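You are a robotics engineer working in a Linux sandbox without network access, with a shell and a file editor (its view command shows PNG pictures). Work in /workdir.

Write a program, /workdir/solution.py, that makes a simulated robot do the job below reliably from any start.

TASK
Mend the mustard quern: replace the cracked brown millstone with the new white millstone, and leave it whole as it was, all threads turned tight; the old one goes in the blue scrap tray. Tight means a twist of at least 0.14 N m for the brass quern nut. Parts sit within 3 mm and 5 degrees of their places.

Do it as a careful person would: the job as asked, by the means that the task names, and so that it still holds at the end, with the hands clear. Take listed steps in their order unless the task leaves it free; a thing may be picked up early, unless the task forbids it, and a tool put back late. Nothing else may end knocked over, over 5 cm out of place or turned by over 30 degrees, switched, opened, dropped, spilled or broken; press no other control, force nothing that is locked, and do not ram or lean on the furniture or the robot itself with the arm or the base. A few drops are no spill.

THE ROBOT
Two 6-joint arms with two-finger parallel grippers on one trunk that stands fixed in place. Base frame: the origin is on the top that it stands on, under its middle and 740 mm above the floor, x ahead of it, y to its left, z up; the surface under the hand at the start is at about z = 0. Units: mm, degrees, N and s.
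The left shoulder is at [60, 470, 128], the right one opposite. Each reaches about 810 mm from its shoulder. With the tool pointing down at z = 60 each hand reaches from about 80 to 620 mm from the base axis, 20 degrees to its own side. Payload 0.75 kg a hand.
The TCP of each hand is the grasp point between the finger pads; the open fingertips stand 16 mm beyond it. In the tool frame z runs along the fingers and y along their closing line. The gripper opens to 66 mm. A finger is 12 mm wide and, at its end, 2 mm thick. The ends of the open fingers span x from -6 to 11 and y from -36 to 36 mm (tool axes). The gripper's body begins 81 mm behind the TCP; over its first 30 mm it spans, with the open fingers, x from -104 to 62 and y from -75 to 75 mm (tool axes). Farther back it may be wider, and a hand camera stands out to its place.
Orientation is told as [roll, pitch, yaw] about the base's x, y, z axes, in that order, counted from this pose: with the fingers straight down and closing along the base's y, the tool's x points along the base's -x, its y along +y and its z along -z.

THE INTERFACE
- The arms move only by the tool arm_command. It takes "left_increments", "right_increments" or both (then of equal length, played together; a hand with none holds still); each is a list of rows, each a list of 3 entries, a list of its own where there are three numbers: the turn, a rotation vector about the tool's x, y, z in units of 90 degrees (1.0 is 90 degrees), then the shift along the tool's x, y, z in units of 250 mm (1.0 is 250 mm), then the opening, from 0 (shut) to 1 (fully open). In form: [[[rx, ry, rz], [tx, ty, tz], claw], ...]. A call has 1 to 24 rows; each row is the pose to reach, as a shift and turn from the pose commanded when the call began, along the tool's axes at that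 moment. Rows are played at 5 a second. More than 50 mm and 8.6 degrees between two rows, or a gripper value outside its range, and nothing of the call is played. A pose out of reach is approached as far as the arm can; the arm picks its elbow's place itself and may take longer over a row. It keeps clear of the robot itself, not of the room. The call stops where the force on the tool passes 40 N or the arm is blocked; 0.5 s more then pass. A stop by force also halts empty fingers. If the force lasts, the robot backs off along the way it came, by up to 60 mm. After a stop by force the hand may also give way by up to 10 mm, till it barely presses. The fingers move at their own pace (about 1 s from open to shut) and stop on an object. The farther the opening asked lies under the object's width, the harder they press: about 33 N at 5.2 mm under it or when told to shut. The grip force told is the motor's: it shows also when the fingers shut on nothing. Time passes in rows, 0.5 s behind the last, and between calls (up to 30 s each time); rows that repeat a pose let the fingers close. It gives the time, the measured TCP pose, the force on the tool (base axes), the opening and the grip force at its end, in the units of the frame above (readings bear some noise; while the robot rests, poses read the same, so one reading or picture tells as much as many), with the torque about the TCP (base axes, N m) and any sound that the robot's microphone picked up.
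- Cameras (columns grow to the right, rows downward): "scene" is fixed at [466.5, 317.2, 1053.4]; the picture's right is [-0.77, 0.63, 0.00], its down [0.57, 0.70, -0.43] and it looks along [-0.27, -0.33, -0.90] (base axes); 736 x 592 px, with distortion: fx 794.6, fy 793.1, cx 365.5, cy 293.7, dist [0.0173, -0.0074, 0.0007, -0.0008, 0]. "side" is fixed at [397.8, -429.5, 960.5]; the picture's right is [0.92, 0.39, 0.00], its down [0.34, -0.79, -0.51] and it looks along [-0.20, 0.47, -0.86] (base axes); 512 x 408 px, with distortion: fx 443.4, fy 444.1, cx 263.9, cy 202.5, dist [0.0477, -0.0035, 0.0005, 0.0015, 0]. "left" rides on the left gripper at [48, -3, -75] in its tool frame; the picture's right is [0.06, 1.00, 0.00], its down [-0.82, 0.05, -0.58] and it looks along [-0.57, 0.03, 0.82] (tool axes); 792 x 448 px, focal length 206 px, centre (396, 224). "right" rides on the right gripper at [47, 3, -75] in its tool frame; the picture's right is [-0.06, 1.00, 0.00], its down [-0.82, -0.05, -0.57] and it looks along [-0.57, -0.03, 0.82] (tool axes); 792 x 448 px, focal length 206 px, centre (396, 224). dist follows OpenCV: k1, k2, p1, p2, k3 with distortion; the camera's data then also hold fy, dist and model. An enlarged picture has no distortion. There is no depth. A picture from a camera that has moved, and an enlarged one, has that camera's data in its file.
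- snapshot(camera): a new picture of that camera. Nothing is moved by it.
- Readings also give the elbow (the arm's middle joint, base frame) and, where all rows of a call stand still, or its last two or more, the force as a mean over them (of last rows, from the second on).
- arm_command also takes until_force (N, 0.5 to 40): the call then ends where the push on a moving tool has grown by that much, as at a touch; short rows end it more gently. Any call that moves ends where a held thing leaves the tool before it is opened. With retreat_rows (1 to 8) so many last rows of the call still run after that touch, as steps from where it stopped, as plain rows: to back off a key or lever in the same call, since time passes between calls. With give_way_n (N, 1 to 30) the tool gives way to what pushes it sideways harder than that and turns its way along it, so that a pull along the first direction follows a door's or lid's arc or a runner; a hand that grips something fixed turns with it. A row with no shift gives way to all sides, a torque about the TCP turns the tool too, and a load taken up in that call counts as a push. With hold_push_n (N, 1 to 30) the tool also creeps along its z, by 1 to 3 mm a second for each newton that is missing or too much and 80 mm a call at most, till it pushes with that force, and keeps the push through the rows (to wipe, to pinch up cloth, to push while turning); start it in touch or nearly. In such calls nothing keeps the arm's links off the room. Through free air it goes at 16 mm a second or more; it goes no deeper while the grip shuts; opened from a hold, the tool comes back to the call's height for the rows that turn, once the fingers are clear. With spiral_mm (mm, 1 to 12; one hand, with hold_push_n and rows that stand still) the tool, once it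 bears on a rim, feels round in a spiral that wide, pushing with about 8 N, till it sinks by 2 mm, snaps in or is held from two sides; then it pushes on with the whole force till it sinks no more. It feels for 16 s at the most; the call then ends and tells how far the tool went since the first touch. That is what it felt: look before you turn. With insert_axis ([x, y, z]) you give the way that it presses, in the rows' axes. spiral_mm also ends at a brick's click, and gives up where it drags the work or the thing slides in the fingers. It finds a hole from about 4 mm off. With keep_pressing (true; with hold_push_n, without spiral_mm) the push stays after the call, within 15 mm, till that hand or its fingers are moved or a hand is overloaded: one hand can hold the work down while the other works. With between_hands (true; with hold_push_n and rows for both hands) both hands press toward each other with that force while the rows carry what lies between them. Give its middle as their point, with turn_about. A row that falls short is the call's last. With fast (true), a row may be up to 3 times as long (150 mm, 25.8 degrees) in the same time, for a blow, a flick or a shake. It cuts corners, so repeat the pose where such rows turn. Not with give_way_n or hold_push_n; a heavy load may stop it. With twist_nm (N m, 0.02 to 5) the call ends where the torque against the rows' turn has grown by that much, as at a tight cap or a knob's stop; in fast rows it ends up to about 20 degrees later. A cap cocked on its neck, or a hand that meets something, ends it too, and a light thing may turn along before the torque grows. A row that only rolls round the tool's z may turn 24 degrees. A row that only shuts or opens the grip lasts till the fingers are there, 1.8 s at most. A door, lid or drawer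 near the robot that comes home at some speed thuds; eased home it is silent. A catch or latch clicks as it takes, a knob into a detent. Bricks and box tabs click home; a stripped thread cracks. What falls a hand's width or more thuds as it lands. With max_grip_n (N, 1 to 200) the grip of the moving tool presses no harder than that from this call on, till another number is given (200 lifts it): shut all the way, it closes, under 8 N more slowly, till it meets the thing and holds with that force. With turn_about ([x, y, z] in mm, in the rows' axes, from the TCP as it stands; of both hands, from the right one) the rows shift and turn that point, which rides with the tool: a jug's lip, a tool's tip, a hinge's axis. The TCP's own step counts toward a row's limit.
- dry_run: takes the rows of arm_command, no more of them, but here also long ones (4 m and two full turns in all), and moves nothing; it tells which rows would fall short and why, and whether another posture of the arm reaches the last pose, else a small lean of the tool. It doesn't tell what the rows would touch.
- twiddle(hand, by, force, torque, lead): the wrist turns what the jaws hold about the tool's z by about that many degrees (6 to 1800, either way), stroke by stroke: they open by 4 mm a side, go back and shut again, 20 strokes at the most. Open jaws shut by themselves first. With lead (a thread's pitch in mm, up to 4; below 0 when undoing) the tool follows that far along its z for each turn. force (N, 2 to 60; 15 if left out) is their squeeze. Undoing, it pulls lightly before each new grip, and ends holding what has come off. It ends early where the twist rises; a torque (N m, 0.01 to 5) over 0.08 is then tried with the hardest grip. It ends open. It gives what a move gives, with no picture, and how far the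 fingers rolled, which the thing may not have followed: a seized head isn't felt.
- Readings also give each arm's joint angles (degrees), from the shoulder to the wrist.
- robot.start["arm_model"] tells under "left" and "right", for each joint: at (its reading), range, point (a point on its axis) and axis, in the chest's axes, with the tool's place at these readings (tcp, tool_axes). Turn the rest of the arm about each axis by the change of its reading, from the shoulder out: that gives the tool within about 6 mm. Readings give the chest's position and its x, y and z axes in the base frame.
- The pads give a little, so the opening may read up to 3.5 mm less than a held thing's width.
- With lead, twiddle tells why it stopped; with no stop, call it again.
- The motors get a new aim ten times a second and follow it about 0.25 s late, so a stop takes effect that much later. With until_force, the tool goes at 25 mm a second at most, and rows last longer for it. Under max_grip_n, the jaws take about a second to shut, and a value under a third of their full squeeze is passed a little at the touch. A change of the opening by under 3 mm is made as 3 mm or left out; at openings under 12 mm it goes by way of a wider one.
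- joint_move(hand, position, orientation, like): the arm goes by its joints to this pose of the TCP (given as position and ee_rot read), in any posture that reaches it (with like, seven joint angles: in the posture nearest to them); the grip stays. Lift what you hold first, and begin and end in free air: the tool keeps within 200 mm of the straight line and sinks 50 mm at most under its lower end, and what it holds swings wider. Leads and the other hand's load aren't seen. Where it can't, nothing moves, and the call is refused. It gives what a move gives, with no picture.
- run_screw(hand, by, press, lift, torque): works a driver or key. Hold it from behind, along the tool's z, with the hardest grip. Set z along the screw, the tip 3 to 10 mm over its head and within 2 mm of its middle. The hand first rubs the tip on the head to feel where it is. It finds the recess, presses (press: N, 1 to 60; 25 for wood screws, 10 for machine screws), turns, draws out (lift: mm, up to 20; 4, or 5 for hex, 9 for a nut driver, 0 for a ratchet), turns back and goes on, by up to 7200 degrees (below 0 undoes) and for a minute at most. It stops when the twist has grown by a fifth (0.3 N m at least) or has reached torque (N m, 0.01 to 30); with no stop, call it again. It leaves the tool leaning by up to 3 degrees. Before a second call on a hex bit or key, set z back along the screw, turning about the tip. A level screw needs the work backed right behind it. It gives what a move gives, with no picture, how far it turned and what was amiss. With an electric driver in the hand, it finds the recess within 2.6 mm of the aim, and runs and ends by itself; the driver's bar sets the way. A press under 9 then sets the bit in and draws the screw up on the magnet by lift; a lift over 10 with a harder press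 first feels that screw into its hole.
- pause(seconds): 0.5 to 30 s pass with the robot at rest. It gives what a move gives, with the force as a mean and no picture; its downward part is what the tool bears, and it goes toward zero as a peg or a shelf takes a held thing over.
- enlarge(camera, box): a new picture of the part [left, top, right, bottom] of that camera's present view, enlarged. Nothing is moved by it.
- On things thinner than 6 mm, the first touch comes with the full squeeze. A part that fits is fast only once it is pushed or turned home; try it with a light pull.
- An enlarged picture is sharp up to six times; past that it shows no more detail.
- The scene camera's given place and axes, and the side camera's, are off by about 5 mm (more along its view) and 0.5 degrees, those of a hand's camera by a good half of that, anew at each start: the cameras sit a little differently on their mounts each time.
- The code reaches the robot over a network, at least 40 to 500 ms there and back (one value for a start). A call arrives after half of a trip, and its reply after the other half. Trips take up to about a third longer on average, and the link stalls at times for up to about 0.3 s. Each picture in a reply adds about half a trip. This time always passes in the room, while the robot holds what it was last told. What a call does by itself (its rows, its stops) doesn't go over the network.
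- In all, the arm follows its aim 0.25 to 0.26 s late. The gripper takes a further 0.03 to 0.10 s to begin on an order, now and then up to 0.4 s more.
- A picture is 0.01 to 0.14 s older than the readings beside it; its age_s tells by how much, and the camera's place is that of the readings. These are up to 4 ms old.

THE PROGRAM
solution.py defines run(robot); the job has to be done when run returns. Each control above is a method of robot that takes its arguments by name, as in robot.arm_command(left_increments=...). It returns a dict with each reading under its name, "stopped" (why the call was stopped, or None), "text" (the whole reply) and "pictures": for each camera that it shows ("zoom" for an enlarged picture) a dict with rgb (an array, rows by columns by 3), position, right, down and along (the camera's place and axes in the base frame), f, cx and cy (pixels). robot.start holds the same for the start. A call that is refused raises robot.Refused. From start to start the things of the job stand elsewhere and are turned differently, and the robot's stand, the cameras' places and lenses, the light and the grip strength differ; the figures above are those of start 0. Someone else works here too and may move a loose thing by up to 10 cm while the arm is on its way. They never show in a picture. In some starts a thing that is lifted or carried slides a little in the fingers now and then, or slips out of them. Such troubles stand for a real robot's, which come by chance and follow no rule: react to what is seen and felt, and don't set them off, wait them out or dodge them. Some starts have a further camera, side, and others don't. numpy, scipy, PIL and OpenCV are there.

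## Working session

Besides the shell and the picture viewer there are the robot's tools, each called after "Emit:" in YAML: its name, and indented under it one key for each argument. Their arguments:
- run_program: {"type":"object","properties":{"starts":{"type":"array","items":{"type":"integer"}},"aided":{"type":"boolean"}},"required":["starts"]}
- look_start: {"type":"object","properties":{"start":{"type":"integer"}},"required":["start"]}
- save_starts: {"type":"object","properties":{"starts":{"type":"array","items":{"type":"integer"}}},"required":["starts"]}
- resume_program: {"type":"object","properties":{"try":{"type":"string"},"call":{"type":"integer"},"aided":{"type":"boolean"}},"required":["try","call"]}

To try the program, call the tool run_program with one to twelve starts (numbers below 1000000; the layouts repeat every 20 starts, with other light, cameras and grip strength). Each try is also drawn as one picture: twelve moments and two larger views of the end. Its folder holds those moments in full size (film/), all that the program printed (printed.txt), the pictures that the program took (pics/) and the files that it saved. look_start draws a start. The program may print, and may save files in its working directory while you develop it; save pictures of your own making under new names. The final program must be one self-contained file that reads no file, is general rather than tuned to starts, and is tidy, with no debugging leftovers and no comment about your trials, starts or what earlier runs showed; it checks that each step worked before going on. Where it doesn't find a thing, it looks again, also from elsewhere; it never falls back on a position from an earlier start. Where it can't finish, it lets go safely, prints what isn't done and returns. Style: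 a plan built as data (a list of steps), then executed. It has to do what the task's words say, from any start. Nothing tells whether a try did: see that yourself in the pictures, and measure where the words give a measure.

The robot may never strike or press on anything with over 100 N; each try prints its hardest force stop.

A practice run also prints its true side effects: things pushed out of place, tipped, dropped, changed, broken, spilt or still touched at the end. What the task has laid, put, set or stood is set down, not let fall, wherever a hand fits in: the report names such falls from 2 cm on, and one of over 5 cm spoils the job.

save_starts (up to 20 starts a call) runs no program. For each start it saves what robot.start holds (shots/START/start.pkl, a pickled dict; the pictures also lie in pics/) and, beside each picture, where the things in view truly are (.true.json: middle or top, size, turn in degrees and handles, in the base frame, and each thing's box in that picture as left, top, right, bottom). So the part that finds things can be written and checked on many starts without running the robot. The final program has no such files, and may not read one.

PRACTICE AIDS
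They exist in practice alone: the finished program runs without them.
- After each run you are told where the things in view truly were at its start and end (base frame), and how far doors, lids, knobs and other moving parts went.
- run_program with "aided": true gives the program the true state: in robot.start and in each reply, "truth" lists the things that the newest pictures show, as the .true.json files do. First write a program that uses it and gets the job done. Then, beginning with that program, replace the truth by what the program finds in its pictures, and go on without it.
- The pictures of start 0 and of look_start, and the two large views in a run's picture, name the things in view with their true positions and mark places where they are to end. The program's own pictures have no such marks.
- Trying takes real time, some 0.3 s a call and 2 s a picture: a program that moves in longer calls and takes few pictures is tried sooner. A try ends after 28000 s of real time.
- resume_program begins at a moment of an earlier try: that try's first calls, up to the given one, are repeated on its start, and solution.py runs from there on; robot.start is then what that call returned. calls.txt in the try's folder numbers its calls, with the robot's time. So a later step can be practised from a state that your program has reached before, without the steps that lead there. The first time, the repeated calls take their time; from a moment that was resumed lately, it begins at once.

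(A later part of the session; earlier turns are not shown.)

Emit:
run_program:
  starts: [440,441,442,443,444,445,446,447,448,449,450,451]
  aided: true

```text
start 440: the program ran to its end; ended at 586 s after 287 calls; force stops 0; side effects: none; picture: runs/072_start440/film.png
truly, at the start (base frame, mm): new white millstone middle [147.0, -279.0, 21.0], turned 156.0 degrees; yellow stone cover middle [182.0, -70.0, 73.0], turned 90.0 degrees; red hand wheel middle [182.0, -69.0, 122.0], turned 90.0 degrees; brass quern nut middle [182.0, -70.0, 133.0], turned 90.0 degrees; cracked brown millstone middle [182.0, -70.0, 69.0], turned 90.0 degrees; quern scrap top [233.0, 105.0, 4.0], turned 60.0 degrees
truly, at the end (base frame, mm): new white millstone middle [182.0, -69.0, 69.0], turned 150.0 degrees; yellow stone cover middle [181.0, -69.0, 73.0], turned 89.0 degrees; red hand wheel middle [182.0, -69.0, 122.0], turned 91.0 degrees; brass quern nut middle [182.0, -70.0, 133.0], turned -154.0 degrees; cracked brown millstone middle [232.0, 104.0, 25.0], turned 120.0 degrees; quern scrap top [233.0, 105.0, 4.0], turned 60.0 degrees
The quern is mended.

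start 441: the program ran to its end; ended at 676 s after 328 calls; force stops 0; side effects: none; picture: runs/072_start441/film.png
truly, at the start (base frame, mm): new white millstone middle [349.0, 152.0, 21.0], turned -33.0 degrees; yellow stone cover middle [268.0, -80.0, 73.0], turned -90.0 degrees; red hand wheel middle [268.0, -81.0, 122.0], turned -90.0 degrees; brass quern nut middle [268.0, -80.0, 133.0], turned -90.0 degrees; cracked brown millstone middle [268.0, -80.0, 69.0], turned -90.0 degrees; quern scrap top [312.0, -268.0, 4.0], turned -67.0 degrees; blue scrap tray middle [312.0, -268.0, 15.0], turned -67.0 degrees; quern leaflet middle [579.0, -53.0, 133.0], turned -99.0 degrees
truly, at the end (base frame, mm): new white millstone middle [268.0, -80.0, 69.0], turned -30.0 degrees; yellow stone cover middle [269.0, -78.0, 73.0], turned -91.0 degrees; red hand wheel middle [268.0, -80.0, 122.0], turned -90.0 degrees; brass quern nut middle [268.0, -80.0, 133.0], turned -26.0 degrees; cracked brown millstone middle [313.0, -268.0, 25.0], turned -121.0 degrees; quern scrap top [312.0, -268.0, 4.0], turned -67.0 degrees; blue scrap tray middle [312.0, -268.0, 15.0], turned -67.0 degrees
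put the white millstone on: the white millstone does not sit as it should
The quern is mended.

start 442: the program ran to its end; ended at 624 s after 295 calls; force stops 0; side effects: none; picture: runs/072_start442/film.png
truly, at the start (base frame, mm): new white millstone middle [290.0, 202.0, 21.0], turned -172.0 degrees; yellow stone cover middle [218.0, 70.0, 73.0], turned -90.0 degrees; red hand wheel middle [218.0, 69.0, 122.0], turned -90.0 degrees; brass quern nut middle [218.0, 70.0, 133.0], turned -90.0 degrees; cracked brown millstone middle [218.0, 70.0, 69.0], turned -90.0 degrees; quern scrap top [185.0, -180.0, 4.0], turned -110.0 degrees; quern leaflet middle [483.0, 86.0, 133.0], turned -88.0 degrees; blue scrap tray middle [185.0, -180.0, 15.0], turned -110.0 degrees
truly, at the end (base frame, mm): new white millstone middle [218.0, 69.0, 69.0], turned -150.0 degrees; yellow stone cover middle [218.0, 68.0, 73.0], turned -91.0 degrees; red hand wheel middle [218.0, 69.0, 122.0], turned -91.0 degrees; brass quern nut middle [218.0, 70.0, 133.0], turned 61.0 degrees; cracked brown millstone middle [186.0, -178.0, 25.0], turned -89.0 degrees; quern scrap top [186.0, -179.0, 4.0], turned -110.0 degrees; blue scrap tray middle [186.0, -179.0, 15.0], turned -110.0 degrees
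The quern is mended.

start 443: the program ran to its end; ended at 641 s after 301 calls; force stops 1, the hardest at 46 N; side effects: none; picture: runs/072_start443/film.png
truly, at the start (base frame, mm): new white millstone middle [218.0, 174.0, 21.0], turned 178.0 degrees; yellow stone cover middle [168.0, 20.0, 73.0], turned -90.0 degrees; red hand wheel middle [168.0, 19.0, 122.0], turned -90.0 degrees; brass quern nut middle [168.0, 20.0, 133.0], turned -90.0 degrees; cracked brown millstone middle [168.0, 20.0, 69.0], turned -90.0 degrees; quern scrap top [197.0, -165.0, 4.0], turned -77.0 degrees; quern leaflet middle [444.0, -103.0, 133.0], turned -88.0 degrees; blue scrap tray middle [197.0, -165.0, 15.0], turned -77.0 degrees
truly, at the end (base frame, mm): new white millstone middle [169.0, 20.0, 69.0], turned 90.0 degrees; yellow stone cover middle [168.0, 19.0, 73.0], turned -90.0 degrees; red hand wheel middle [168.0, 19.0, 122.0], turned -90.0 degrees; brass quern nut middle [168.0, 20.0, 133.0], turned 143.0 degrees; cracked brown millstone middle [200.0, -163.0, 25.0], turned -121.0 degrees; quern scrap top [199.0, -161.0, 4.0], turned -77.0 degrees; quern leaflet middle [444.0, -103.0, 133.0], turned -88.0 degrees; blue scrap tray middle [199.0, -161.0, 15.0], turned -77.0 degrees
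The quern is mended.

start 444: the program ran to its end; ended at 629 s after 280 calls; force stops 0; side effects: none; picture: runs/072_start444/film.png
truly, at the start (base frame, mm): new white millstone middle [35.0, -167.0, 21.0], turned 101.0 degrees; yellow stone cover middle [182.0, -70.0, 73.0], turned 90.0 degrees; red hand wheel middle [182.0, -69.0, 122.0], turned 90.0 degrees; brass quern nut middle [182.0, -70.0, 133.0], turned 90.0 degrees; cracked brown millstone middle [182.0, -70.0, 69.0], turned 90.0 degrees; quern scrap top [248.0, 138.0, 4.0], turned 91.0 degrees
truly, at the end (base frame, mm): new white millstone middle [182.0, -70.0, 69.0], turned 91.0 degrees; yellow stone cover middle [182.0, -71.0, 73.0], turned 90.0 degrees; red hand wheel middle [182.0, -69.0, 122.0], turned 90.0 degrees; brass quern nut middle [182.0, -70.0, 133.0], turned 160.0 degrees; cracked brown millstone middle [246.0, 138.0, 25.0], turned 120.0 degrees; quern scrap top [248.0, 137.0, 4.0], turned 91.0 degrees; blue scrap tray middle [248.0, 137.0, 15.0], turned 91.0 degrees
The quern is mended.

start 445: the program ran to its end; ended at 700 s after 314 calls; force stops 0; side effects: none; picture: runs/072_start445/film.png
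truly, at the start (base frame, mm): new white millstone middle [7.0, -184.0, 21.0], turned 152.0 degrees; yellow stone cover middle [132.0, -20.0, 73.0], turned 90.0 degrees; red hand wheel middle [132.0, -19.0, 122.0], turned 90.0 degrees; brass quern nut middle [132.0, -20.0, 133.0], turned 90.0 degrees; cracked brown millstone middle [132.0, -20.0, 69.0], turned 90.0 degrees; quern scrap top [246.0, 202.0, 4.0], turned 95.0 degrees; blue scrap tray middle [246.0, 202.0, 15.0], turned 95.0 degrees
truly, at the end (base frame, mm): new white millstone middle [132.0, -19.0, 69.0], turned 89.0 degrees; yellow stone cover middle [132.0, -21.0, 73.0], turned 90.0 degrees; red hand wheel middle [132.0, -20.0, 122.0], turned 91.0 degrees; brass quern nut middle [132.0, -20.0, 133.0], turned 108.0 degrees; cracked brown millstone middle [245.0, 203.0, 25.0], turned 60.0 degrees; quern scrap top [246.0, 202.0, 4.0], turned 95.0 degrees; blue scrap tray middle [246.0, 202.0, 15.0], turned 95.0 degrees
The quern is mended.

start 446: the program ran to its end; ended at 800 s after 360 calls; force stops 0; side effects: none; picture: runs/072_start446/film.png
truly, at the start (base frame, mm): new white millstone middle [126.0, -197.0, 21.0], turned 79.0 degrees; yellow stone cover middle [132.0, 30.0, 73.0], turned 90.0 degrees; red hand wheel middle [132.0, 31.0, 122.0], turned 90.0 degrees; brass quern nut middle [132.0, 30.0, 133.0], turned 90.0 degrees; cracked brown millstone middle [132.0, 30.0, 69.0], turned 90.0 degrees; quern scrap top [83.0, 235.0, 4.0], turned 87.0 degrees; blue scrap tray middle [83.0, 235.0, 15.0], turned 87.0 degrees
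truly, at the end (base frame, mm): new white millstone middle [132.0, 30.0, 69.0], turned 30.0 degrees; yellow stone cover middle [132.0, 29.0, 73.0], turned 90.0 degrees; red hand wheel middle [132.0, 31.0, 122.0], turned 90.0 degrees; brass quern nut middle [132.0, 30.0, 133.0], turned -28.0 degrees; cracked brown millstone middle [83.0, 235.0, 25.0], turned 30.0 degrees; quern scrap top [83.0, 235.0, 4.0], turned 87.0 degrees
unscrew the nut: the brass nut slipped out of the fingers
The quern is mended.

start 447: the program ran to its end; ended at 663 s after 310 calls; force stops 0; side effects: none; picture: runs/072_start447/film.png
truly, at the start (base frame, mm): new white millstone middle [167.0, -207.0, 21.0], turned -41.0 degrees; yellow stone cover middle [132.0, 30.0, 73.0], turned 90.0 degrees; red hand wheel middle [132.0, 31.0, 122.0], turned 90.0 degrees; brass quern nut middle [132.0, 30.0, 133.0], turned 90.0 degrees; cracked brown millstone middle [132.0, 30.0, 69.0], turned 90.0 degrees; quern scrap top [72.0, 237.0, 4.0], turned 101.0 degrees; blue scrap tray middle [72.0, 237.0, 15.0], turned 101.0 degrees
truly, at the end (base frame, mm): new white millstone middle [133.0, 30.0, 69.0], turned -90.0 degrees; yellow stone cover middle [132.0, 30.0, 73.0], turned 90.0 degrees; red hand wheel middle [132.0, 31.0, 122.0], turned 91.0 degrees; brass quern nut middle [132.0, 30.0, 133.0], turned 180.0 degrees; cracked brown millstone middle [72.0, 238.0, 25.0], turned 30.0 degrees; quern scrap top [72.0, 237.0, 4.0], turned 101.0 degrees
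The quern is mended.

start 448: the program ran to its end; ended at 679 s after 307 calls; force stops 0; side effects: none; picture: runs/072_start448/film.png
truly, at the start (base frame, mm): new white millstone middle [308.0, 224.0, 21.0], turned -36.0 degrees; yellow stone cover middle [168.0, 20.0, 73.0], turned -90.0 degrees; red hand wheel middle [168.0, 19.0, 122.0], turned -90.0 degrees; brass quern nut middle [168.0, 20.0, 133.0], turned -90.0 degrees; cracked brown millstone middle [168.0, 20.0, 69.0], turned -90.0 degrees; quern scrap top [293.0, -185.0, 4.0], turned -76.0 degrees; blue scrap tray middle [293.0, -185.0, 15.0], turned -76.0 degrees; quern leaflet middle [536.0, -33.0, 133.0], turned -100.0 degrees
truly, at the end (base frame, mm): new white millstone middle [168.0, 20.0, 69.0], turned -31.0 degrees; yellow stone cover middle [168.0, 19.0, 73.0], turned -91.0 degrees; red hand wheel middle [168.0, 19.0, 122.0], turned -90.0 degrees; brass quern nut middle [168.0, 20.0, 133.0], turned 55.0 degrees; cracked brown millstone middle [292.0, -184.0, 25.0], turned -120.0 degrees; quern scrap top [293.0, -185.0, 4.0], turned -76.0 degrees; blue scrap tray middle [293.0, -185.0, 15.0], turned -76.0 degrees
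The quern is mended.

start 449: the program ran to its end; ended at 694 s after 305 calls; force stops 0; side effects: none; picture: runs/072_start449/film.png
truly, at the start (base frame, mm): new white millstone middle [254.0, 183.0, 21.0], turned -106.0 degrees; yellow stone cover middle [218.0, -30.0, 73.0], turned -90.0 degrees; red hand wheel middle [218.0, -31.0, 122.0], turned -90.0 degrees; brass quern nut middle [218.0, -30.0, 133.0], turned -90.0 degrees; cracked brown millstone middle [218.0, -30.0, 69.0], turned -90.0 degrees; quern scrap top [243.0, -224.0, 4.0], turned -109.0 degrees; blue scrap tray middle [243.0, -224.0, 15.0], turned -109.0 degrees; quern leaflet middle [529.0, -40.0, 133.0], turned -70.0 degrees
truly, at the end (base frame, mm): new white millstone middle [218.0, -30.0, 69.0], turned -90.0 degrees; yellow stone cover middle [217.0, -29.0, 73.0], turned -91.0 degrees; red hand wheel middle [218.0, -31.0, 122.0], turned -89.0 degrees; brass quern nut middle [218.0, -30.0, 133.0], turned -23.0 degrees; cracked brown millstone middle [242.0, -224.0, 25.0], turned -90.0 degrees; quern scrap top [243.0, -224.0, 4.0], turned -109.0 degrees; blue scrap tray middle [243.0, -224.0, 15.0], turned -109.0 degrees
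The quern is mended.

start 450: the program ran to its end; ended at 623 s after 298 calls; force stops 0; side effects: none; picture: runs/072_start450/film.png
truly, at the start (base frame, mm): new white millstone middle [164.0, 179.0, 21.0], turned 97.0 degrees; yellow stone cover middle [268.0, 20.0, 73.0], turned -90.0 degrees; red hand wheel middle [268.0, 19.0, 122.0], turned -90.0 degrees; brass quern nut middle [268.0, 20.0, 133.0], turned -90.0 degrees; cracked brown millstone middle [268.0, 20.0, 69.0], turned -90.0 degrees; quern scrap top [278.0, -178.0, 4.0], turned -91.0 degrees; blue scrap tray middle [278.0, -178.0, 15.0], turned -91.0 degrees; quern leaflet middle [526.0, 138.0, 133.0], turned -102.0 degrees
truly, at the end (base frame, mm): new white millstone middle [268.0, 20.0, 69.0], turned 90.0 degrees; yellow stone cover middle [267.0, 20.0, 73.0], turned -90.0 degrees; red hand wheel middle [268.0, 19.0, 122.0], turned -91.0 degrees; brass quern nut middle [268.0, 20.0, 133.0], turned -24.0 degrees; cracked brown millstone middle [276.0, -179.0, 25.0], turned -89.0 degrees; quern scrap top [278.0, -178.0, 4.0], turned -91.0 degrees; blue scrap tray middle [278.0, -178.0, 15.0], turned -91.0 degrees; quern leaflet middle [526.0, 138.0, 133.0], turned -102.0 degrees
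The quern is mended.

start 451: the program ran to its end; ended at 676 s after 316 calls; force stops 0; side effects: none; picture: runs/072_start451/film.png
truly, at the start (base frame, mm): new white millstone middle [212.0, 221.0, 21.0], turned -50.0 degrees; yellow stone cover middle [268.0, -80.0, 73.0], turned -90.0 degrees; red hand wheel middle [268.0, -81.0, 122.0], turned -90.0 degrees; brass quern nut middle [268.0, -80.0, 133.0], turned -90.0 degrees; cracked brown millstone middle [268.0, -80.0, 69.0], turned -90.0 degrees; quern scrap top [230.0, -239.0, 4.0], turned -95.0 degrees; blue scrap tray middle [230.0, -239.0, 15.0], turned -95.0 degrees; quern leaflet middle [565.0, -31.0, 133.0], turned -76.0 degrees
truly, at the end (base frame, mm): new white millstone middle [268.0, -80.0, 69.0], turned -90.0 degrees; yellow stone cover middle [269.0, -80.0, 73.0], turned -90.0 degrees; red hand wheel middle [268.0, -81.0, 122.0], turned -91.0 degrees; brass quern nut middle [268.0, -80.0, 133.0], turned -26.0 degrees; cracked brown millstone middle [226.0, -237.0, 25.0], turned -127.0 degrees; quern scrap top [230.0, -239.0, 4.0], turned -95.0 degrees; blue scrap tray middle [230.0, -239.0, 15.0], turned -95.0 degrees
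put the cracked millstone in the scrap tray: the cracked millstone slipped out of the fingers
The quern is mended.
```

```bash
cd /workdir; grep -n -i -B12 -A12 'force\b.*stop\|stopped\|STOP' runs/072_start443/log.txt | cut -c1-220 | head -90; grep -n -i 'stop' runs/072_start443/calls.txt | cut -c1-200 | head
```

```text
289-    held 348.4 z 142 true-est [ 8. -6. -3.] tilt 0 0 w 26.7
290-    settle 348.4 [ 0.05 -0.28 -1.07] [-0.07 -0.03  0.09] F [ 1.  -2.  -4.9] b [ 0.15  0.42 -0.31 -0.07  0.14  0.04]
291-    held 349.8 z 142 true-est [ 8. -5. -3.] tilt 0 0 w 26.7
292-    settle 349.8 [-0.15  0.23 -0.97] [ 0.06 -0.07  0.09] F [ 0.7  0.8 -6.7] b [ 0.17  0.42 -0.42 -0.11  0.21  0.12]
293-    held 351.2 z 143 true-est [ 8. -5. -3.] tilt 0 0 w 26.7
294-    settle 351.2 [0.06 0.22 0.14] [ 0.07 -0.07 -0.  ] F [ 1.2 -0.8 -4.3] b [ 0.18  0.43 -0.41 -0.16  0.18  0.12]
295-over 351.2 tool [161.41  23.46 186.5 ] w 26.7 33.0 F [ 1.2 -0.8 -4.3] [0.07, 0.05, 0.02] 
296-  TRUTH NEW 168,20,161 y91 t0 | COV 69,210,38 y-90 t0 | WHL 308,329,32 y-92 t0 | NUT 346,195,7 y-7 t0 | OLD 200,-163,25 y-121 t0 |
297-    held 354.3 z 131 true-est [ 8. -5. -2.] tilt 0 0 w 26.7
298-lowered 128.6 354.3 tool [161.3   22.45 174.96] w 26.7 33.0 F [ 0.   1.3 -6.1] [-0.09, 0.03, 0.01] 
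299-  TRUTH NEW 168,19,150 y91 t0 | COV 69,210,38 y-90 t0 | WHL 308,329,32 y-92 t0 | NUT 346,195,7 y-7 t0 | OLD 200,-163,25 y-121 t0 |
300-    held 359.3 z 109 true-est [ 7. -5. -2.] tilt 3 2 w 25.6
301:  STOP 359.3 tool [161.9   23.54 153.15] w 25.6 32.4 F [ 0.1  0.4 -7.9] [-0.17, -0.01, 0.01] stopped in row 23 (left hand): the force on the tool passed its limit at 46 N (the readings are from after the stop); the c
302-  look left news [-0.13  0.18 -0.19 -0.07  0.01  0.1 ] 1.9 [171.     0.99   0.44   0.64] rest [-0.04  0.04 -0.1 ] [-0.05  0.03  0.09]
303-  view 54
304-  in hand white millstone [ 5.45 -0.08 43.63] [2.77 2.04 0.04] 0.95
305:lowered 106.7 359.3 tool [161.63  23.21 153.24] w 25.6 32.4 F [ 0.1  0.4 -7.9] [-0.17, -0.01, 0.01] stopped in row 23 (left hand): the force on the tool passed its limit at 46 N (the readings are from after the stop)
306-  TRUTH NEW 168,20,128 y97 t3 | COV 69,210,38 y-90 t0 | WHL 308,329,32 y-92 t0 | NUT 346,195,7 y-7 t0 | OLD 200,-163,25 y-121 t0 |
307-    held 361.8 z 116 true-est [ 8. -6. -3.] tilt 1 1 w 25.6
308-  resync [ 0.53 -0.91 -8.75] [ 1.14  0.24 -0.01]
309-    held 363.9 z 112 true-est [ 7. -6. -2.] tilt 0 0 w 25.6
310-    held 369.3 z 109 true-est [ 8. -6. -2.] tilt 0 0 w 25.6
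311-    held 374.7 z 61 true-est [ 8. -5. -2.] tilt 1 1 w 25.6
312-    held 375.9 z 60 true-est [ 8. -5. -1.] tilt 1 1 w 25.6
313:lowered 57.7 375.9 tool [160.87  25.03 104.35] w 25.6 32.6 F [ 1.1 -1.5 -4.6] [-0.02, 0.03, 0.01]  stops so far: 1, the hardest at 46 N
314-  TRUTH NEW 168,20,80 y91 t1 | COV 69,210,38 y-90 t0 | WHL 308,329,32 y-92 t0 | NUT 346,195,7 y-7 t0 | OLD 200,-163,25 y-121 t0 |
315-  look left news [-0.74  0.49 -0.14 -0.12 -0.12  0.12] 5.04 [70.    1.    0.44  0.61] rest [-0.11  0.18  0.  ] [-0.06 -0.04  0.09]
316-  view 55
317-  in hand white millstone [ 5.57 -0.08 43.41] [-0.43 -0.09  0.  ] 0.96
318-    held 379.3 z 54 true-est [ 8. -6. -2.] tilt 1 1 w 25.6
319:lowered 50.9 379.3 tool [160.85  25.09  97.39] w 25.6 33.2 F [ 1.1  0.1 -5. ] [0.02, 0.07, 0.04]  stops so far: 1, the hardest at 46 N
320-  TRUTH NEW 168,19,73 y91 t1 | COV 69,210,38 y-90 t0 | WHL 308,329,32 y-92 t0 | NUT 346,195,7 y-7 t0 | OLD 200,-163,25 y-121 t0 |
321:letting go 379.3 tool [160.85  25.09  97.39] w 25.6 33.2 F [ 1.1  0.1 -5. ] [0.02, 0.07, 0.04]  stops so far: 1, the hardest at 46 N
322-  TRUTH NEW 168,19,73 y91 t1 | COV 69,210,38 y-90 t0 | WHL 308,329,32 y-92 t0 | NUT 346,195,7 y-7 t0 | OLD 200,-163,25 y-121 t0 |
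323-    held 380.5 z 54 true-est [ 8. -5. -6.] tilt 0 1 w 47.7
324-  look left news [-0.17 -0.19 -0.25 -0.09  0.01  0.07] 2.04 [130.     0.99   0.51   0.6 ] rest [-0.03 -0.22 -0.14] [-0.07  0.03  0.06]
325-  view 56
326-  examine white millstone [160.6   25.57  50.4 ] -89.64 0.0 0.97
327-  TRUTH NEW 169,20,69 y90 t0 | COV 69,210,38 y-90 t0 | WHL 308,329,32 y-92 t0 | NUT 346,195,7 y-7 t0 | OLD 200,-163,25 y-121 t0 |
328-== STATE 8 call 189
329-##### put the cover back
330-  route 2 0 (0, 0, 0) 18.0
331-  look left news [ 0.09  0.1  -0.27 -0.07 -0.04 -0.08] 1.08 [114.     0.98   0.3    0.61] rest [-0.   -0.12 -0.04] [-0.03 -0.02 -0.06]
332-  view 57
333-  spot cover [ 62.79 214.56   0.  ] 0.0 0.87
334-  examine cover [ 60.13 217.89   2.64] 0.1 0.0 1.0
335-    settle 390.2 [-0.94  1.05  0.87] [-0.13 -0.08 -0.06] F [-0.6 -1.8 -1.3] b [ 0.45  0.99 -0.48 -0.19 -0.03  0.5 ]
336-    settle 391.6 [ 0.28  1.07 -0.26] [ 0.27  0.02 -0.06] F [ 0.9  0.  -1.7] b [ 0.41  0.99 -0.51 -0.19 -0.14  0.43]
337-  look left news [ 0.17  0.44 -0.69 -0.18 -0.04 -0.06] 2.11 [81.    0.98  0.37  0.57] rest [-0.   -0.11 -0.07] [-0.06  0.01 -0.01]
338-  view 58
339-  reach cover [ 60.21 218.01   2.15] 0.95
340-    settle 394.2 [-0.46 -1.23  0.22] [-0.05 -0.03  0.07] F [-0.1 -1.7  0.1] b [ 0.48  0.91 -0.4  -0.21 -0.14  0.54]
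341-    settle 395.6 [ 0.66 -0.63  0.83] [-0.05 -0.04 -0.03] F [ 0.1 -1.4 -0.8] b [ 0.42  0.92 -0.31 -0.23 -0.21  0.48]
342-  view 59
343-  reach cover [ 60.14 218.23   1.95] 0.94
344:gripped 401.6 tool [ 60.67 214.88  75.18] w 26.7 0.0 F [ 0.9 -2.7  0.5] [0.18, 0.01, -0.02]  stops so far: 1, the hardest at 46 N
345-  TRUTH NEW 169,20,69 y90 t0 | COV 69,210,38 y-90 t0 | WHL 308,329,32 y-92 t0 | NUT 346,195,7 y-7 t0 | OLD 200,-163,25 y-121 t0 |
346-    held 403.6 z 33 true-est [ 8. -9. -2.] tilt 0 0 w 26.9
347-  look left news [ 0.2   0.43 -0.52 -0.13 -0.06 -0.13] 1.39 [82.    0.96  0.37  0.58] rest [-0.01 -0.11  0.04] [-0.03 -0.01 -0.07]
348-  view 60
349-  in hand cover [ 4.68 -0.29 73.59] [ 0.26  0.12 -0.  ] 0.96
350-  route 0 0 (0, 0, 40) 18.0
351-    held 407.9 z 157 true-est [ 8. -6. -4.] tilt 1 0 w 26.9
352-  look left news [ 0.91  0.81 -0.42 -0.12  0.11 -0.  ] 3.18 [92.    1.    0.37  0.62] rest [0.2  0.17 0.04] [-0.03 -0.   -0.  ]
353-  view 61
354-  in hand cover [ 4.8 -0.4 73.6] [-0.4   0.16  0.  ] 0.96
355-    held 411.3 z 85 true-est [ 8. -6. -2.] tilt 1 0 w 26.9
356-    held 413.1 z 79 true-est [ 8. -6. -3.] tilt 0 0 w 26.9
357-    settle 413.1 [ 0.22  0.24 -1.61] [ 0.1  -0.13 -0.06] F [ 0.6 -0.2 -1.8] b [ 0.24  1.22 -0.68 -0.12  0.12  0.22]
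358-    held 414.5 z 80 true-est [ 7. -6. -2.] tilt 1 0 w 26.9
359-    settle 414.5 [-0.18 -0.07 -0.5 ] [-0.   -0.03 -0.06] F [-1.2  2.8 -3.2] b [ 0.26  1.21 -0.71 -0.13  0.17  0.21]
360:over 414.5 tool [160.11  21.28 153.86] w 26.9 0.0 F [-1.2  2.8 -3.2] [-0.13, 0.04, 0.01]  stops so far: 1, the hardest at 46 N
361-  TRUTH NEW 169,20,69 y90 t0 | COV 167,19,116 y-90 t1 | WHL 308,329,32 y-92 t0 | NUT 346,195,7 y-7 t0 | OLD 200,-163,25 y-121 t0 |
362-    held 417.3 z 70 true-est [ 7. -6. -2.] tilt 0 0 w 26.9
363:lowered 67.7 417.3 tool [160.31  22.52 144.02] w 26.9 0.0 F [-0.1  2.8 -1. ] [0.01, -0.04, -0.04]  stops so far: 1, the hardest at 46 N
364-  TRUTH NEW 169,20,69 y90 t0 | COV 167,20,106 y-90 t0 | WHL 308,329,32 y-92 t0 | NUT 346,195,7 y-7 t0 | OLD 200,-163,25 y-121 t0 |
365-    held 420.7 z 46 true-est [ 8. -6. -2.] tilt 1 0 w 26.9
366:lowered 43.4 420.7 tool [160.38  21.03 119.8 ] w 26.9 0.1 F [ 0.6 -1.3 -0.1] [0.14, 0.1, 0.02]  stops so far: 1, the hardest at 46 N
367-  TRUTH NEW 169,20,69 y90 t0 | COV 168,19,82 y-90 t1 | WHL 308,329,32 y-92 t0 | NUT 346,195,7 y-7 t0 | OLD 200,-163,25 y-121 t0 |
368-    held 423.5 z 38 true-est [ 7. -6. -3.] tilt 0 0 w 26.9
369:lowered 35.1 423.5 tool [160.88  21.24 111.49] w 26.9 0.1 F [-1.7  4.  -1. ] [-0.1, -0.01, 0.03]  stops so far: 1, the hardest at 46 N
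370-  TRUTH NEW 169,20,69 y90 t0 | COV 168,19,73 y-90 t0 | WHL 308,329,32 y-92 t0 | NUT 346,195,7 y-7 t0 | OLD 200,-163,25 y-121 t0 |
371:letting go 423.5 tool [160.88  21.24 111.49] w 26.9 0.1 F [-1.7  4.  -1. ] [-0.1, -0.01, 0.03]  stops so far: 1, the hardest at 46 N
372-  TRUTH NEW 169,20,69 y90 t0 | COV 168,19,73 y-90 t0 | WHL 308,329,32 y-92 t0 | NUT 346,195,7 y-7 t0 | OLD 200,-163,25 y-121 t0 |
373-    held 424.7 z 38 true-est [ 7. -6. -3.] tilt 0 0 w 16.8
374-  look left news [ 0.12  0.2  -0.82 -0.18  0.04  0.  ] 4.6 [66.    0.81  0.3   0.58] rest [-0.05 -0.29 -0.5 ] [-0.06  0.    0.01]
375-  view 62
376-  examine cover [160.2   24.04  37.9 ] 0.1 0.0 1.0
377-  TRUTH NEW 169,20,69 y90 t0 | COV 168,19,73 y-90 t0 | WHL 308,329,32 y-92 t0 | NUT 346,195,7 y-7 t0 | OLD 200,-163,25 y-121 t0 |
378-== STATE 9 call 211
```

```bash
cd /workdir; grep -n -B22 -A3 'TROUBLE' runs/072_start441/log.txt | cut -c1-220 | head -60; python3 margins.py '072_*' | tail -30
```

```text
292-    settle 334.4 [-0.03  0.45 -0.46] [0.04 0.   0.02] F [ 1.4 -1.  -4.8] b [ 0.09  0.39 -0.03  0.22 -0.24 -0.31]
293-over 334.4 tool [255.76 -70.68 185.23] w 26.8 29.1 F [ 1.4 -1.  -4.8] [-0.01, -0.05, 0.0] 
294-  TRUTH NEW 268,-80,161 y-30 t0 | COV 492,-412,38 y-150 t0 | WHL 13,-249,32 y-90 t0 | NUT 134,-211,7 y146 t0 | OLD 313,-268,25 y-121 t0 |
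295-    held 337.2 z 128 true-est [ 12. -10.   1.] tilt 0 0 w 26.7
296-lowered 128.2 337.2 tool [255.84 -69.92 173.85] w 26.7 28.8 F [-1.6  5.3 -7.7] [-0.12, 0.0, -0.03] 
297-  TRUTH NEW 268,-79,150 y-30 t0 | COV 492,-412,38 y-150 t0 | WHL 13,-249,32 y-90 t0 | NUT 134,-211,7 y146 t0 | OLD 313,-268,25 y-121 t0 |
298-    held 342.7 z 69 true-est [ 12. -10.   1.] tilt 0 0 w 26.6
299-    held 345.5 z 58 true-est [ 12. -10.   1.] tilt 1 0 w 26.4
300-lowered 58.2 345.5 tool [255.56 -70.67 103.9 ] w 26.4 28.5 F [-1.5  2.  -5.6] [-0.09, -0.03, 0.0] 
301-  TRUTH NEW 268,-80,80 y-32 t1 | COV 492,-412,38 y-150 t0 | WHL 13,-249,32 y-90 t0 | NUT 134,-211,7 y146 t0 | OLD 313,-268,25 y-121 t0 |
302-  look left news [0.14 0.36 0.13 0.01 0.14 0.05] 1.99 [121.     0.98   0.38   0.63] rest [-0.04  0.18 -0.02] [-0.01  0.07  0.05]
303-  view 53
304-  in hand white millstone [20.25 -0.08 41.32] [ 0.45 -0.14  0.  ] 0.93
305-    held 349.1 z 49 true-est [ 12. -10.   0.] tilt 1 0 w 25.6
306-lowered 49.0 349.1 tool [255.78 -70.27  94.61] w 25.6 28.7 F [-0.6  0.8 -4.1] [-0.03, -0.07, 0.0] 
307-  TRUTH NEW 268,-80,70 y-36 t1 | COV 492,-412,38 y-150 t0 | WHL 13,-249,32 y-90 t0 | NUT 134,-211,7 y146 t0 | OLD 313,-268,25 y-121 t0 |
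308-letting go 349.1 tool [255.78 -70.27  94.61] w 25.6 28.7 F [-0.6  0.8 -4.1] [-0.03, -0.07, 0.0] 
309-  TRUTH NEW 268,-80,70 y-36 t1 | COV 492,-412,38 y-150 t0 | WHL 13,-249,32 y-90 t0 | NUT 134,-211,7 y146 t0 | OLD 313,-268,25 y-121 t0 |
310-    held 350.5 z 50 true-est [11. -8. -2.] tilt 0 1 w 47.7
311-  look left news [ 0.05 -0.27  0.03  0.01  0.22  0.04] 4.43 [167.     0.91   0.35   0.64] rest [-0.15 -0.09 -0.06] [-0.03  0.15  0.04]
312-  view 54
313-  examine white millstone [255.3  -70.36  47.31] 23.91 0.0 0.97
314:!!! TROUBLE the white millstone does not sit as it should 
315-  TRUTH NEW 268,-80,69 y-36 t0 | COV 492,-412,38 y-150 t0 | WHL 13,-249,32 y-90 t0 | NUT 134,-211,7 y146 t0 | OLD 313,-268,25 y-121 t0 |
316-== STATE c184 call 184
317-  route 2 0 (0, 0, 0) 18.0
-width stone                   n  26 med -26.80 | -27.80@441 -27.70@443 -27.70@445 -27.70@446
-width wheel                   n  24 med -27.80 | -29.50@441 -29.50@441 -29.40@449 -29.40@449
examine brass nut              n  24 med   0.97 | 0.88@440 0.91@448 0.91@450 0.93@440
examine cover                  n  50 med   0.98 | 0.35@446 0.92@451 0.93@447 0.93@447
examine cracked millstone      n  51 med   0.97 | 0.91@442 0.92@442 0.93@442 0.94@440
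examine hand wheel             n  48 med   0.97 | 0.92@444 0.92@447 0.92@448 0.93@448
examine white millstone        n  39 med   0.98 | 0.81@451 0.85@451 0.87@448 0.89@451
first spot hand wheel          n  12 med   0.70 | 0.65@448 0.65@451 0.66@445 0.67@450
first spot scrap tray          n  12 med   0.98 | 0.91@443 0.95@444 0.95@448 0.96@441
first spot white millstone     n  12 med   1.00 | 0.99@440 0.99@443 0.99@448 0.99@449
in hand brass nut              n  48 med   0.99 | 0.96@443 0.97@451 0.98@441 0.98@442
in hand cover                  n  48 med   0.98 | 0.94@448 0.95@448 0.95@450 0.96@443
in hand cracked millstone      n  25 med   0.97 | 0.92@442 0.93@442 0.94@440 0.94@448
in hand hand wheel             n  60 med   0.92 | 0.88@447 0.89@450 0.90@440 0.90@440
in hand white millstone        n  42 med   0.96 | 0.84@451 0.88@451 0.89@450 0.90@440
knob gap                       n  60 med   0.60 | 0.60@440 0.60@440 0.60@440 0.60@440
nip max                        n  12 med   0.33 | 0.23@445 0.24@446 0.26@440 0.26@443
nut seen                       n  37 med   0.95 | 0.87@447 0.90@441 0.90@442 0.90@445
quern nut                      n  12 med   0.89 | 0.82@447 0.87@444 0.87@448 0.89@441
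quern wheel                    n  12 med   0.87 | 0.77@450 0.82@448 0.82@449 0.83@440
reach brass nut                n  24 med   0.93 | 0.81@443 0.86@448 0.86@450 0.87@447
reach cover                    n  48 med   0.98 | 0.85@448 0.90@442 0.91@448 0.91@448
reach cracked millstone        n  26 med   0.95 | 0.89@442 0.91@442 0.92@440 0.93@443
reach hand wheel               n  48 med   0.93 | 0.87@448 0.88@445 0.88@448 0.89@448
reach white millstone          n  26 med   0.97 | 0.93@451 0.94@448 0.95@441 0.95@441
surface                        n  36 med   1.00 | 1.00@441 1.00@440 1.00@440 1.00@440
width cover                    n  24 med  25.00 | 23.40@447 23.80@441 23.80@448 24.10@440
width nut                      n  12 med  25.20 | 24.80@444 25.00@443 25.00@445 25.00@449
width stone                    n  26 med  26.90 | 26.60@442 26.60@442 26.60@445 26.60@451
width wheel                    n  24 med  27.80 | 27.60@442 27.60@442 27.60@444 27.60@444
```

```bash
cd /workdir; cat dev/devlog.py; ls runs/071_start431 | head -30; head -c 3000 runs/071_start431/log.txt
```

```text
import pickle, time
np.set_printoptions(precision=2,suppress=True,linewidth=220)
_LOG=open('log.txt','a'); _VIEWS=[]
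def log(*a):
    print(*[round(x,2) if isinstance(x,float) else x for x in a],file=_LOG,flush=True)
def keep_view(v):
    _VIEWS.append(1)
    pickle.dump(dict(png=cv2.imencode('.png',v.rgb.astype(np.uint8))[1],frame=v.frame,focal=v.focal,centre=v.centre,dist=v.dist,clear=cv2.imencode('.png',v.clear.astype(np.uint8))[1]),open('view%03d.pkl'%len(_VIEWS),'wb'))
    log('  view',len(_VIEWS))
import os, io
class Counted:
    def __init__(s,robot,n=0): s.__dict__.update(_r=robot,n=n,start=robot.start,Refused=robot.Refused,last=None)
    def __getattr__(s,name):
        f=getattr(s._r,name)
        def g(**k):
            s.n+=1; s.last=f(**k); return s.last
        return g
def _named():
    return {k:v for k,v in globals().items() if (isinstance(v,type) and v.__module__==__name__) or (k.isupper() and type(v).__module__==__name__) or (callable(v) and getattr(v,'__module__',0)==__name__)}
def save_state(obj,robot,tag):
    ids={id(v):k for k,v in _named().items()}; ids[id(robot)]='@robot'
    class P(pickle.Pickler):
        def persistent_id(s,o):
            if isinstance(o,np.ndarray) and o.shape==(920,1240,3): return '@points'
            if isinstance(o,np.ndarray) and o.shape==(920,1240):
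                import hashlib; h='map_'+hashlib.md5(o.tobytes()).hexdigest()[:8]+'.npy'
                if not os.path.exists(h): np.save(h,o.astype(np.float16))
                return '@'+h
            return ids.get(id(o))
        def reducer_override(s,o):
            if isinstance(o,View):
                d={k:v for k,v in o.__dict__.items() if k!='maps'}; d['rgb']=o.rgb.astype(np.uint8); d['clear']=o.clear.astype(np.uint8)
                return _unview,(d,)
            return NotImplemented
    P(open(f'state_{tag}.pkl','wb')).dump((robot.n,len(_VIEWS),obj)); log('== STATE',tag,'call',robot.n)
def _unview(d):
    v=View.__new__(View); v.__dict__.update(d); v.rgb=v.rgb.astype(np.float32); v.clear=v.clear.astype(np.float32); return v
def load_state(path,robot):
    class U(pickle.Unpickler):
        def persistent_load(s,k):
            if k=='@robot': return robot
            if k=='@points': return TableMap().points
            if k.startswith('@map'): return np.load(os.path.join(os.path.dirname(path),k[1:])).astype(np.float32)
            return globals()[k]
    n,v,obj=U(open(path,'rb')).load()
    if robot is not None: robot.n=n
    return obj
def resumed(robot):
    if robot.start.get('time_s',1)>0:
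        st=load_state([l for l in open('/workdir/dev/resume.txt').read().split() if l.split('start')[-1].split('/')[0].split('_')[0]==os.getcwd().split('start')[-1].split('_')[0]][-1],robot)
        for k,p in make_parts().items():
            o=st[0].parts[k];o.__dict__={**o.__dict__,**{a:b for a,b in p.__dict__.items() if a not in ('frame','lost','askew','mounted','has_fallen') or a not in o.__dict__}}
            if o.__dict__.pop('dropped',0): o.lost=True
        upgrade(st[0])
        return st
def truth(robot,fresh=False,only=''):
    r=robot.snapshot(camera='scene') if fresh or 'truth' not in (robot.last or {}) else robot.last
    log('  TRUTH',*['%s %d,%d,%d y%d t%d |'%({'new':'NEW','yel':'COV','red':'WHL','bra':'NUT','cra':'OLD'}.get(t['name'][:3],t['name']),*t['centre'],t['yaw'],t['tilt']) for t in r.get('truth',[]) if 'centre' in t and 'leaf' not in t['name'] and 'tray' not in t['name'] and (not only or any(o in t['name'] for o in only.split()))])
def tell(a,t):
    r=a.reply;s=a.side;log(t,r['time_s'],'tool',a.tool[:3,3],'w',a.width,r[s+'_gripper_force'],'F',a.force,r[s+'_ft_torque'],r['stopped'] or '',*[l for l in r['text'].split('\n') if not l.startswith(('left_','right_','chest','time')) and 'joints allow' not in l])
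def zoom_at(robot,sc,p,half=75):
    c=sc.project(p);h=half*sc.scale_at(p)
    v=View(robot.enlarge(camera='scene',box=[max(0,int(c[0]-h*1.24)),max(0,int(c[1]-h)),min(736,int(c[0]+h*1.24)),min(592,int(c[1]+h))])['pictures']['zoom']);keep_view(v);return v
def held_truth(a):
    if not a.part: return
    key={'brass nut':'bra','hand wheel':'red','cover':'yel','cracked millstone':'cra','white millstone':'new'}[a.part.name]
    for t in a.reply.get('truth',[]):
        if t['name'].startswith(key):
            f=a.tool@a.in_hand; c=carry(f,Z*a.part.shape.height/2)
            log('    held',a.reply['time_s'],'z %.0f'%f[2,3],'true-est',(np.array(t['centre'])-c).round(0),'tilt',t['tilt'],'%.0f'%tilt_of(f),'w',a.width)
def keep_joints(a,rows,push,learn):
    import json
    tool,pts,axes=a.chain.solve(a.angles);lev=tool[:3,3]-pts
    json.dump(dict(side=a.side,t=a.reply['time_s'],goal=list(rows[-1]),first=list(rows[0]),got=list(a.angles),bias=list(a.bias),band=list(a.band),push=list(push),learn=bool(learn),adrift=a.adrift,part=a.part.name if a.part else '',m=list((lev[:,0]*axes[:,1]-lev[:,1]*axes[:,0])/300),F=list(a.force),z=tool[2,3]),f:=open('joints.txt','a'));f.write('\n');f.close()
TIPPED=ON_RIM=[]
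def wheel_rightings(): pass
def nut_rightings(): pass
def upgrade(shop):
    if not hasattr(shop.room,'mast'):
        new=Room(shop.arms); new.leaflets=shop.room.leaflets; shop.room=new
        new.mast=fit_outline(MAST,pose(),[shop.scene],[28,28,0,0,0,0],reach=28)[0]; log('mast',new.mast[:3,3])
    shop.__dict__.setdefault('bad_spots',[]); shop.__dict__.setdefault('false_starts',0)
    if not hasattr(shop.table,'bare'): shop.table.bare=shop.table.weight.copy()
    if WHEEL in shop.yaws: shop.quern=upright(shop.quern[:3,3],shop.yaws[WHEEL])
    for a in shop.arms: a.__dict__.setdefault('span',a.part.width if a.part else 0)
def freshen(shop):
    for k,p in make_parts().items():
        o=shop.parts[k];o.__dict__={**o.__dict__,**{a:b for a,b in p.__dict__.items() if a not in ('frame','lost','askew','mounted','has_fallen') or a not in o.__dict__}}
    upgrade(shop)
calls.txt
film
film.png
joints.txt
log.txt
map_3218a956.npy
map_46e485b6.npy
map_4bfb41d5.npy
map_543f4266.npy
map_6f71f3c9.npy
map_82764119.npy
map_98869052.npy
map_99886193.npy
map_bb1dae0e.npy
map_e9bd023d.npy
map_f4df70a0.npy
map_f78cd066.npy
pics
printed.txt
solution.py
state_c1072.pkl
state_c1205.pkl
state_c1338.pkl
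state_c1471.pkl
state_c273.pkl
state_c407.pkl
state_c540.pkl
state_c673.pkl
state_c806.pkl
state_c939.pkl
mast [ 2.89 -7.1  -0.  ]
##### start the nut on its thread
  route 3 0 (0, 0, 0) 18.0
  resync [-0.92 -0.32 -0.47] [0.14 0.08 0.12]
  view 1
  trace [ 66. -28.  15.]
  view 2
  spot cracked millstone [ 235.21 -248.63    0.  ] 0.0 1.0
  spot scrap tray [ 233.77 -248.67    0.  ] 0.0 0.64
  view 3
  route 0 0 (0, 0, 0) 18.0
  look right news [ 0.06  0.24 -0.85 -0.06 -0.09 -0.06] 6.56 [332.     1.     0.39   0.86] rest [ 0.15  0.06 -0.64] [-0.04 -0.06 -0.05]
  view 4
  route 0 0 (0, 0, 0) 18.0
  look right news [ 0.17  0.16 -0.55 -0.04 -0.03 -0.03] 2.71 [340.     0.99   0.5    0.86] rest [ 0.22  0.05 -0.45] [-0.04 -0.02 -0.02]
  view 5
  route 0 0 (0, -60, 0) 18.0
  look right news [ 0.25  0.32 -0.67 -0.13  0.03 -0.02] 5.15 [250.     1.     0.36   0.86] rest [ 0.1   0.05 -0.52] [-0.09  0.   -0.01]
  view 6
    fallen? [ 63. -23.  13.] t90 merit 7.5 share 0.89
    fallen? [ 62. -23.  13.] t91 merit 7.1 share 0.87
    fallen? [ 63. -23.  13.] t90 merit 7.0 share 0.84
    fallen? [188. -91.  29.] t78 merit 4.6 share 0.82
  lies brass nut [ 56.89 -26.61  12.67] 89.78 mounted False askew True
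  TRUTH NEW 268,-80,69 y-90 t0 | COV 269,-80,73 y-90 t0 | WHL 268,-81,122 y-91 t0 | NUT 59,-15,14 y-54 t90 | OLD 232,-238,25 y-120 t0 |
!!! TROUBLE no hand can get at the brass nut 
  TRUTH NEW 268,-80,69 y-90 t0 | COV 269,-80,73 y-90 t0 | WHL 268,-81,122 y-91 t0 | NUT 59,-15,14 y-54 t90 | OLD 232,-238,25 y-120 t0 |
== STATE c273 call 273
  route 0 0 (0, 0, 0) 18.0
  view 7
  trace [ 62. -24.  15.]
  view 8
  spot cracked millstone [ 235.36 -248.56    0.  ] 0.0 0.99
  spot scrap tray [ 233.77 -248.67    0.  ] 0.0 0.64
  view 9
  view 10
  spot cracked millstone [ 235.21 -248.63    0.  ] 0.0 1.0
  spot scrap tray [ 233.77 -248.67    0.  ] 0.0 0.64
  view 11
  route 0 0 (0, 0, 0) 18.0
  look right news [-0.6   0.   -0.12  0.   -0.05  0.06] 2.69 [402.     1.     0.43   0.85] rest [-0.31  0.05 -0.11] [ 0.   -0.03  0.06]
  view 12
  route 0 0 (0, 0, 0) 18.0
  look right news [-0.49  0.16 -0.41 -0.02 -0.05  0.09] 3.67 [408.     0.99   0.51   0.87] rest [-0.29  0.18 -0.35] [-0.03 -0.02  0.09]
  view 13
  route 0 0 (0, 0, 0) 18.0
  look right news [-0.7  -0.    0.04 -0.05 -0.04  0.04] 2.95 [359.     1.     0.44   0.86] rest [-0.47 -0.06 -0.07] [-0.04 -0.01  0.04]
  view 14
  route 0 0 (0, 0, 0) 18.0
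  look right news [-0.11  0.31 -0.32 -0.02  0.    0.09] 2.53 [528.     1.     0.48   0.83] rest [-0.1   0.14 -0.3 ] [-0.02 -0.    0.09]
  view 15
    fallen? [ 318. -103.   79.] t78 merit 2.7 share 0.71
    fallen? [193. -92.  31.] t81 merit 1.9 share 0.63
    fallen? [274. -90. 127.] t18 merit 1.6 share 0.61
    fallen? [193. -88.  38.] t92 merit 0.8 share 0.58
  route 0 0 (0, 0, 0) 18.0
  view 16
  spot cracked millstone [ 235.07 -248.73    0.  ] 0.0 1.0
  spot scrap tray [ 233.77 -248.67    0.  ] 0.0 0.64
  view 17
  route 0 0 (0, 0, 0) 18.0
  look right news [ 0.18  0.46  0.82  0.11 -0.08 -0.03] 8.0 [289.     0.99   0.35   0.85] rest [0.2  0.5  0.59] [ 0.09 -0.07 -0.03]
  vie
```

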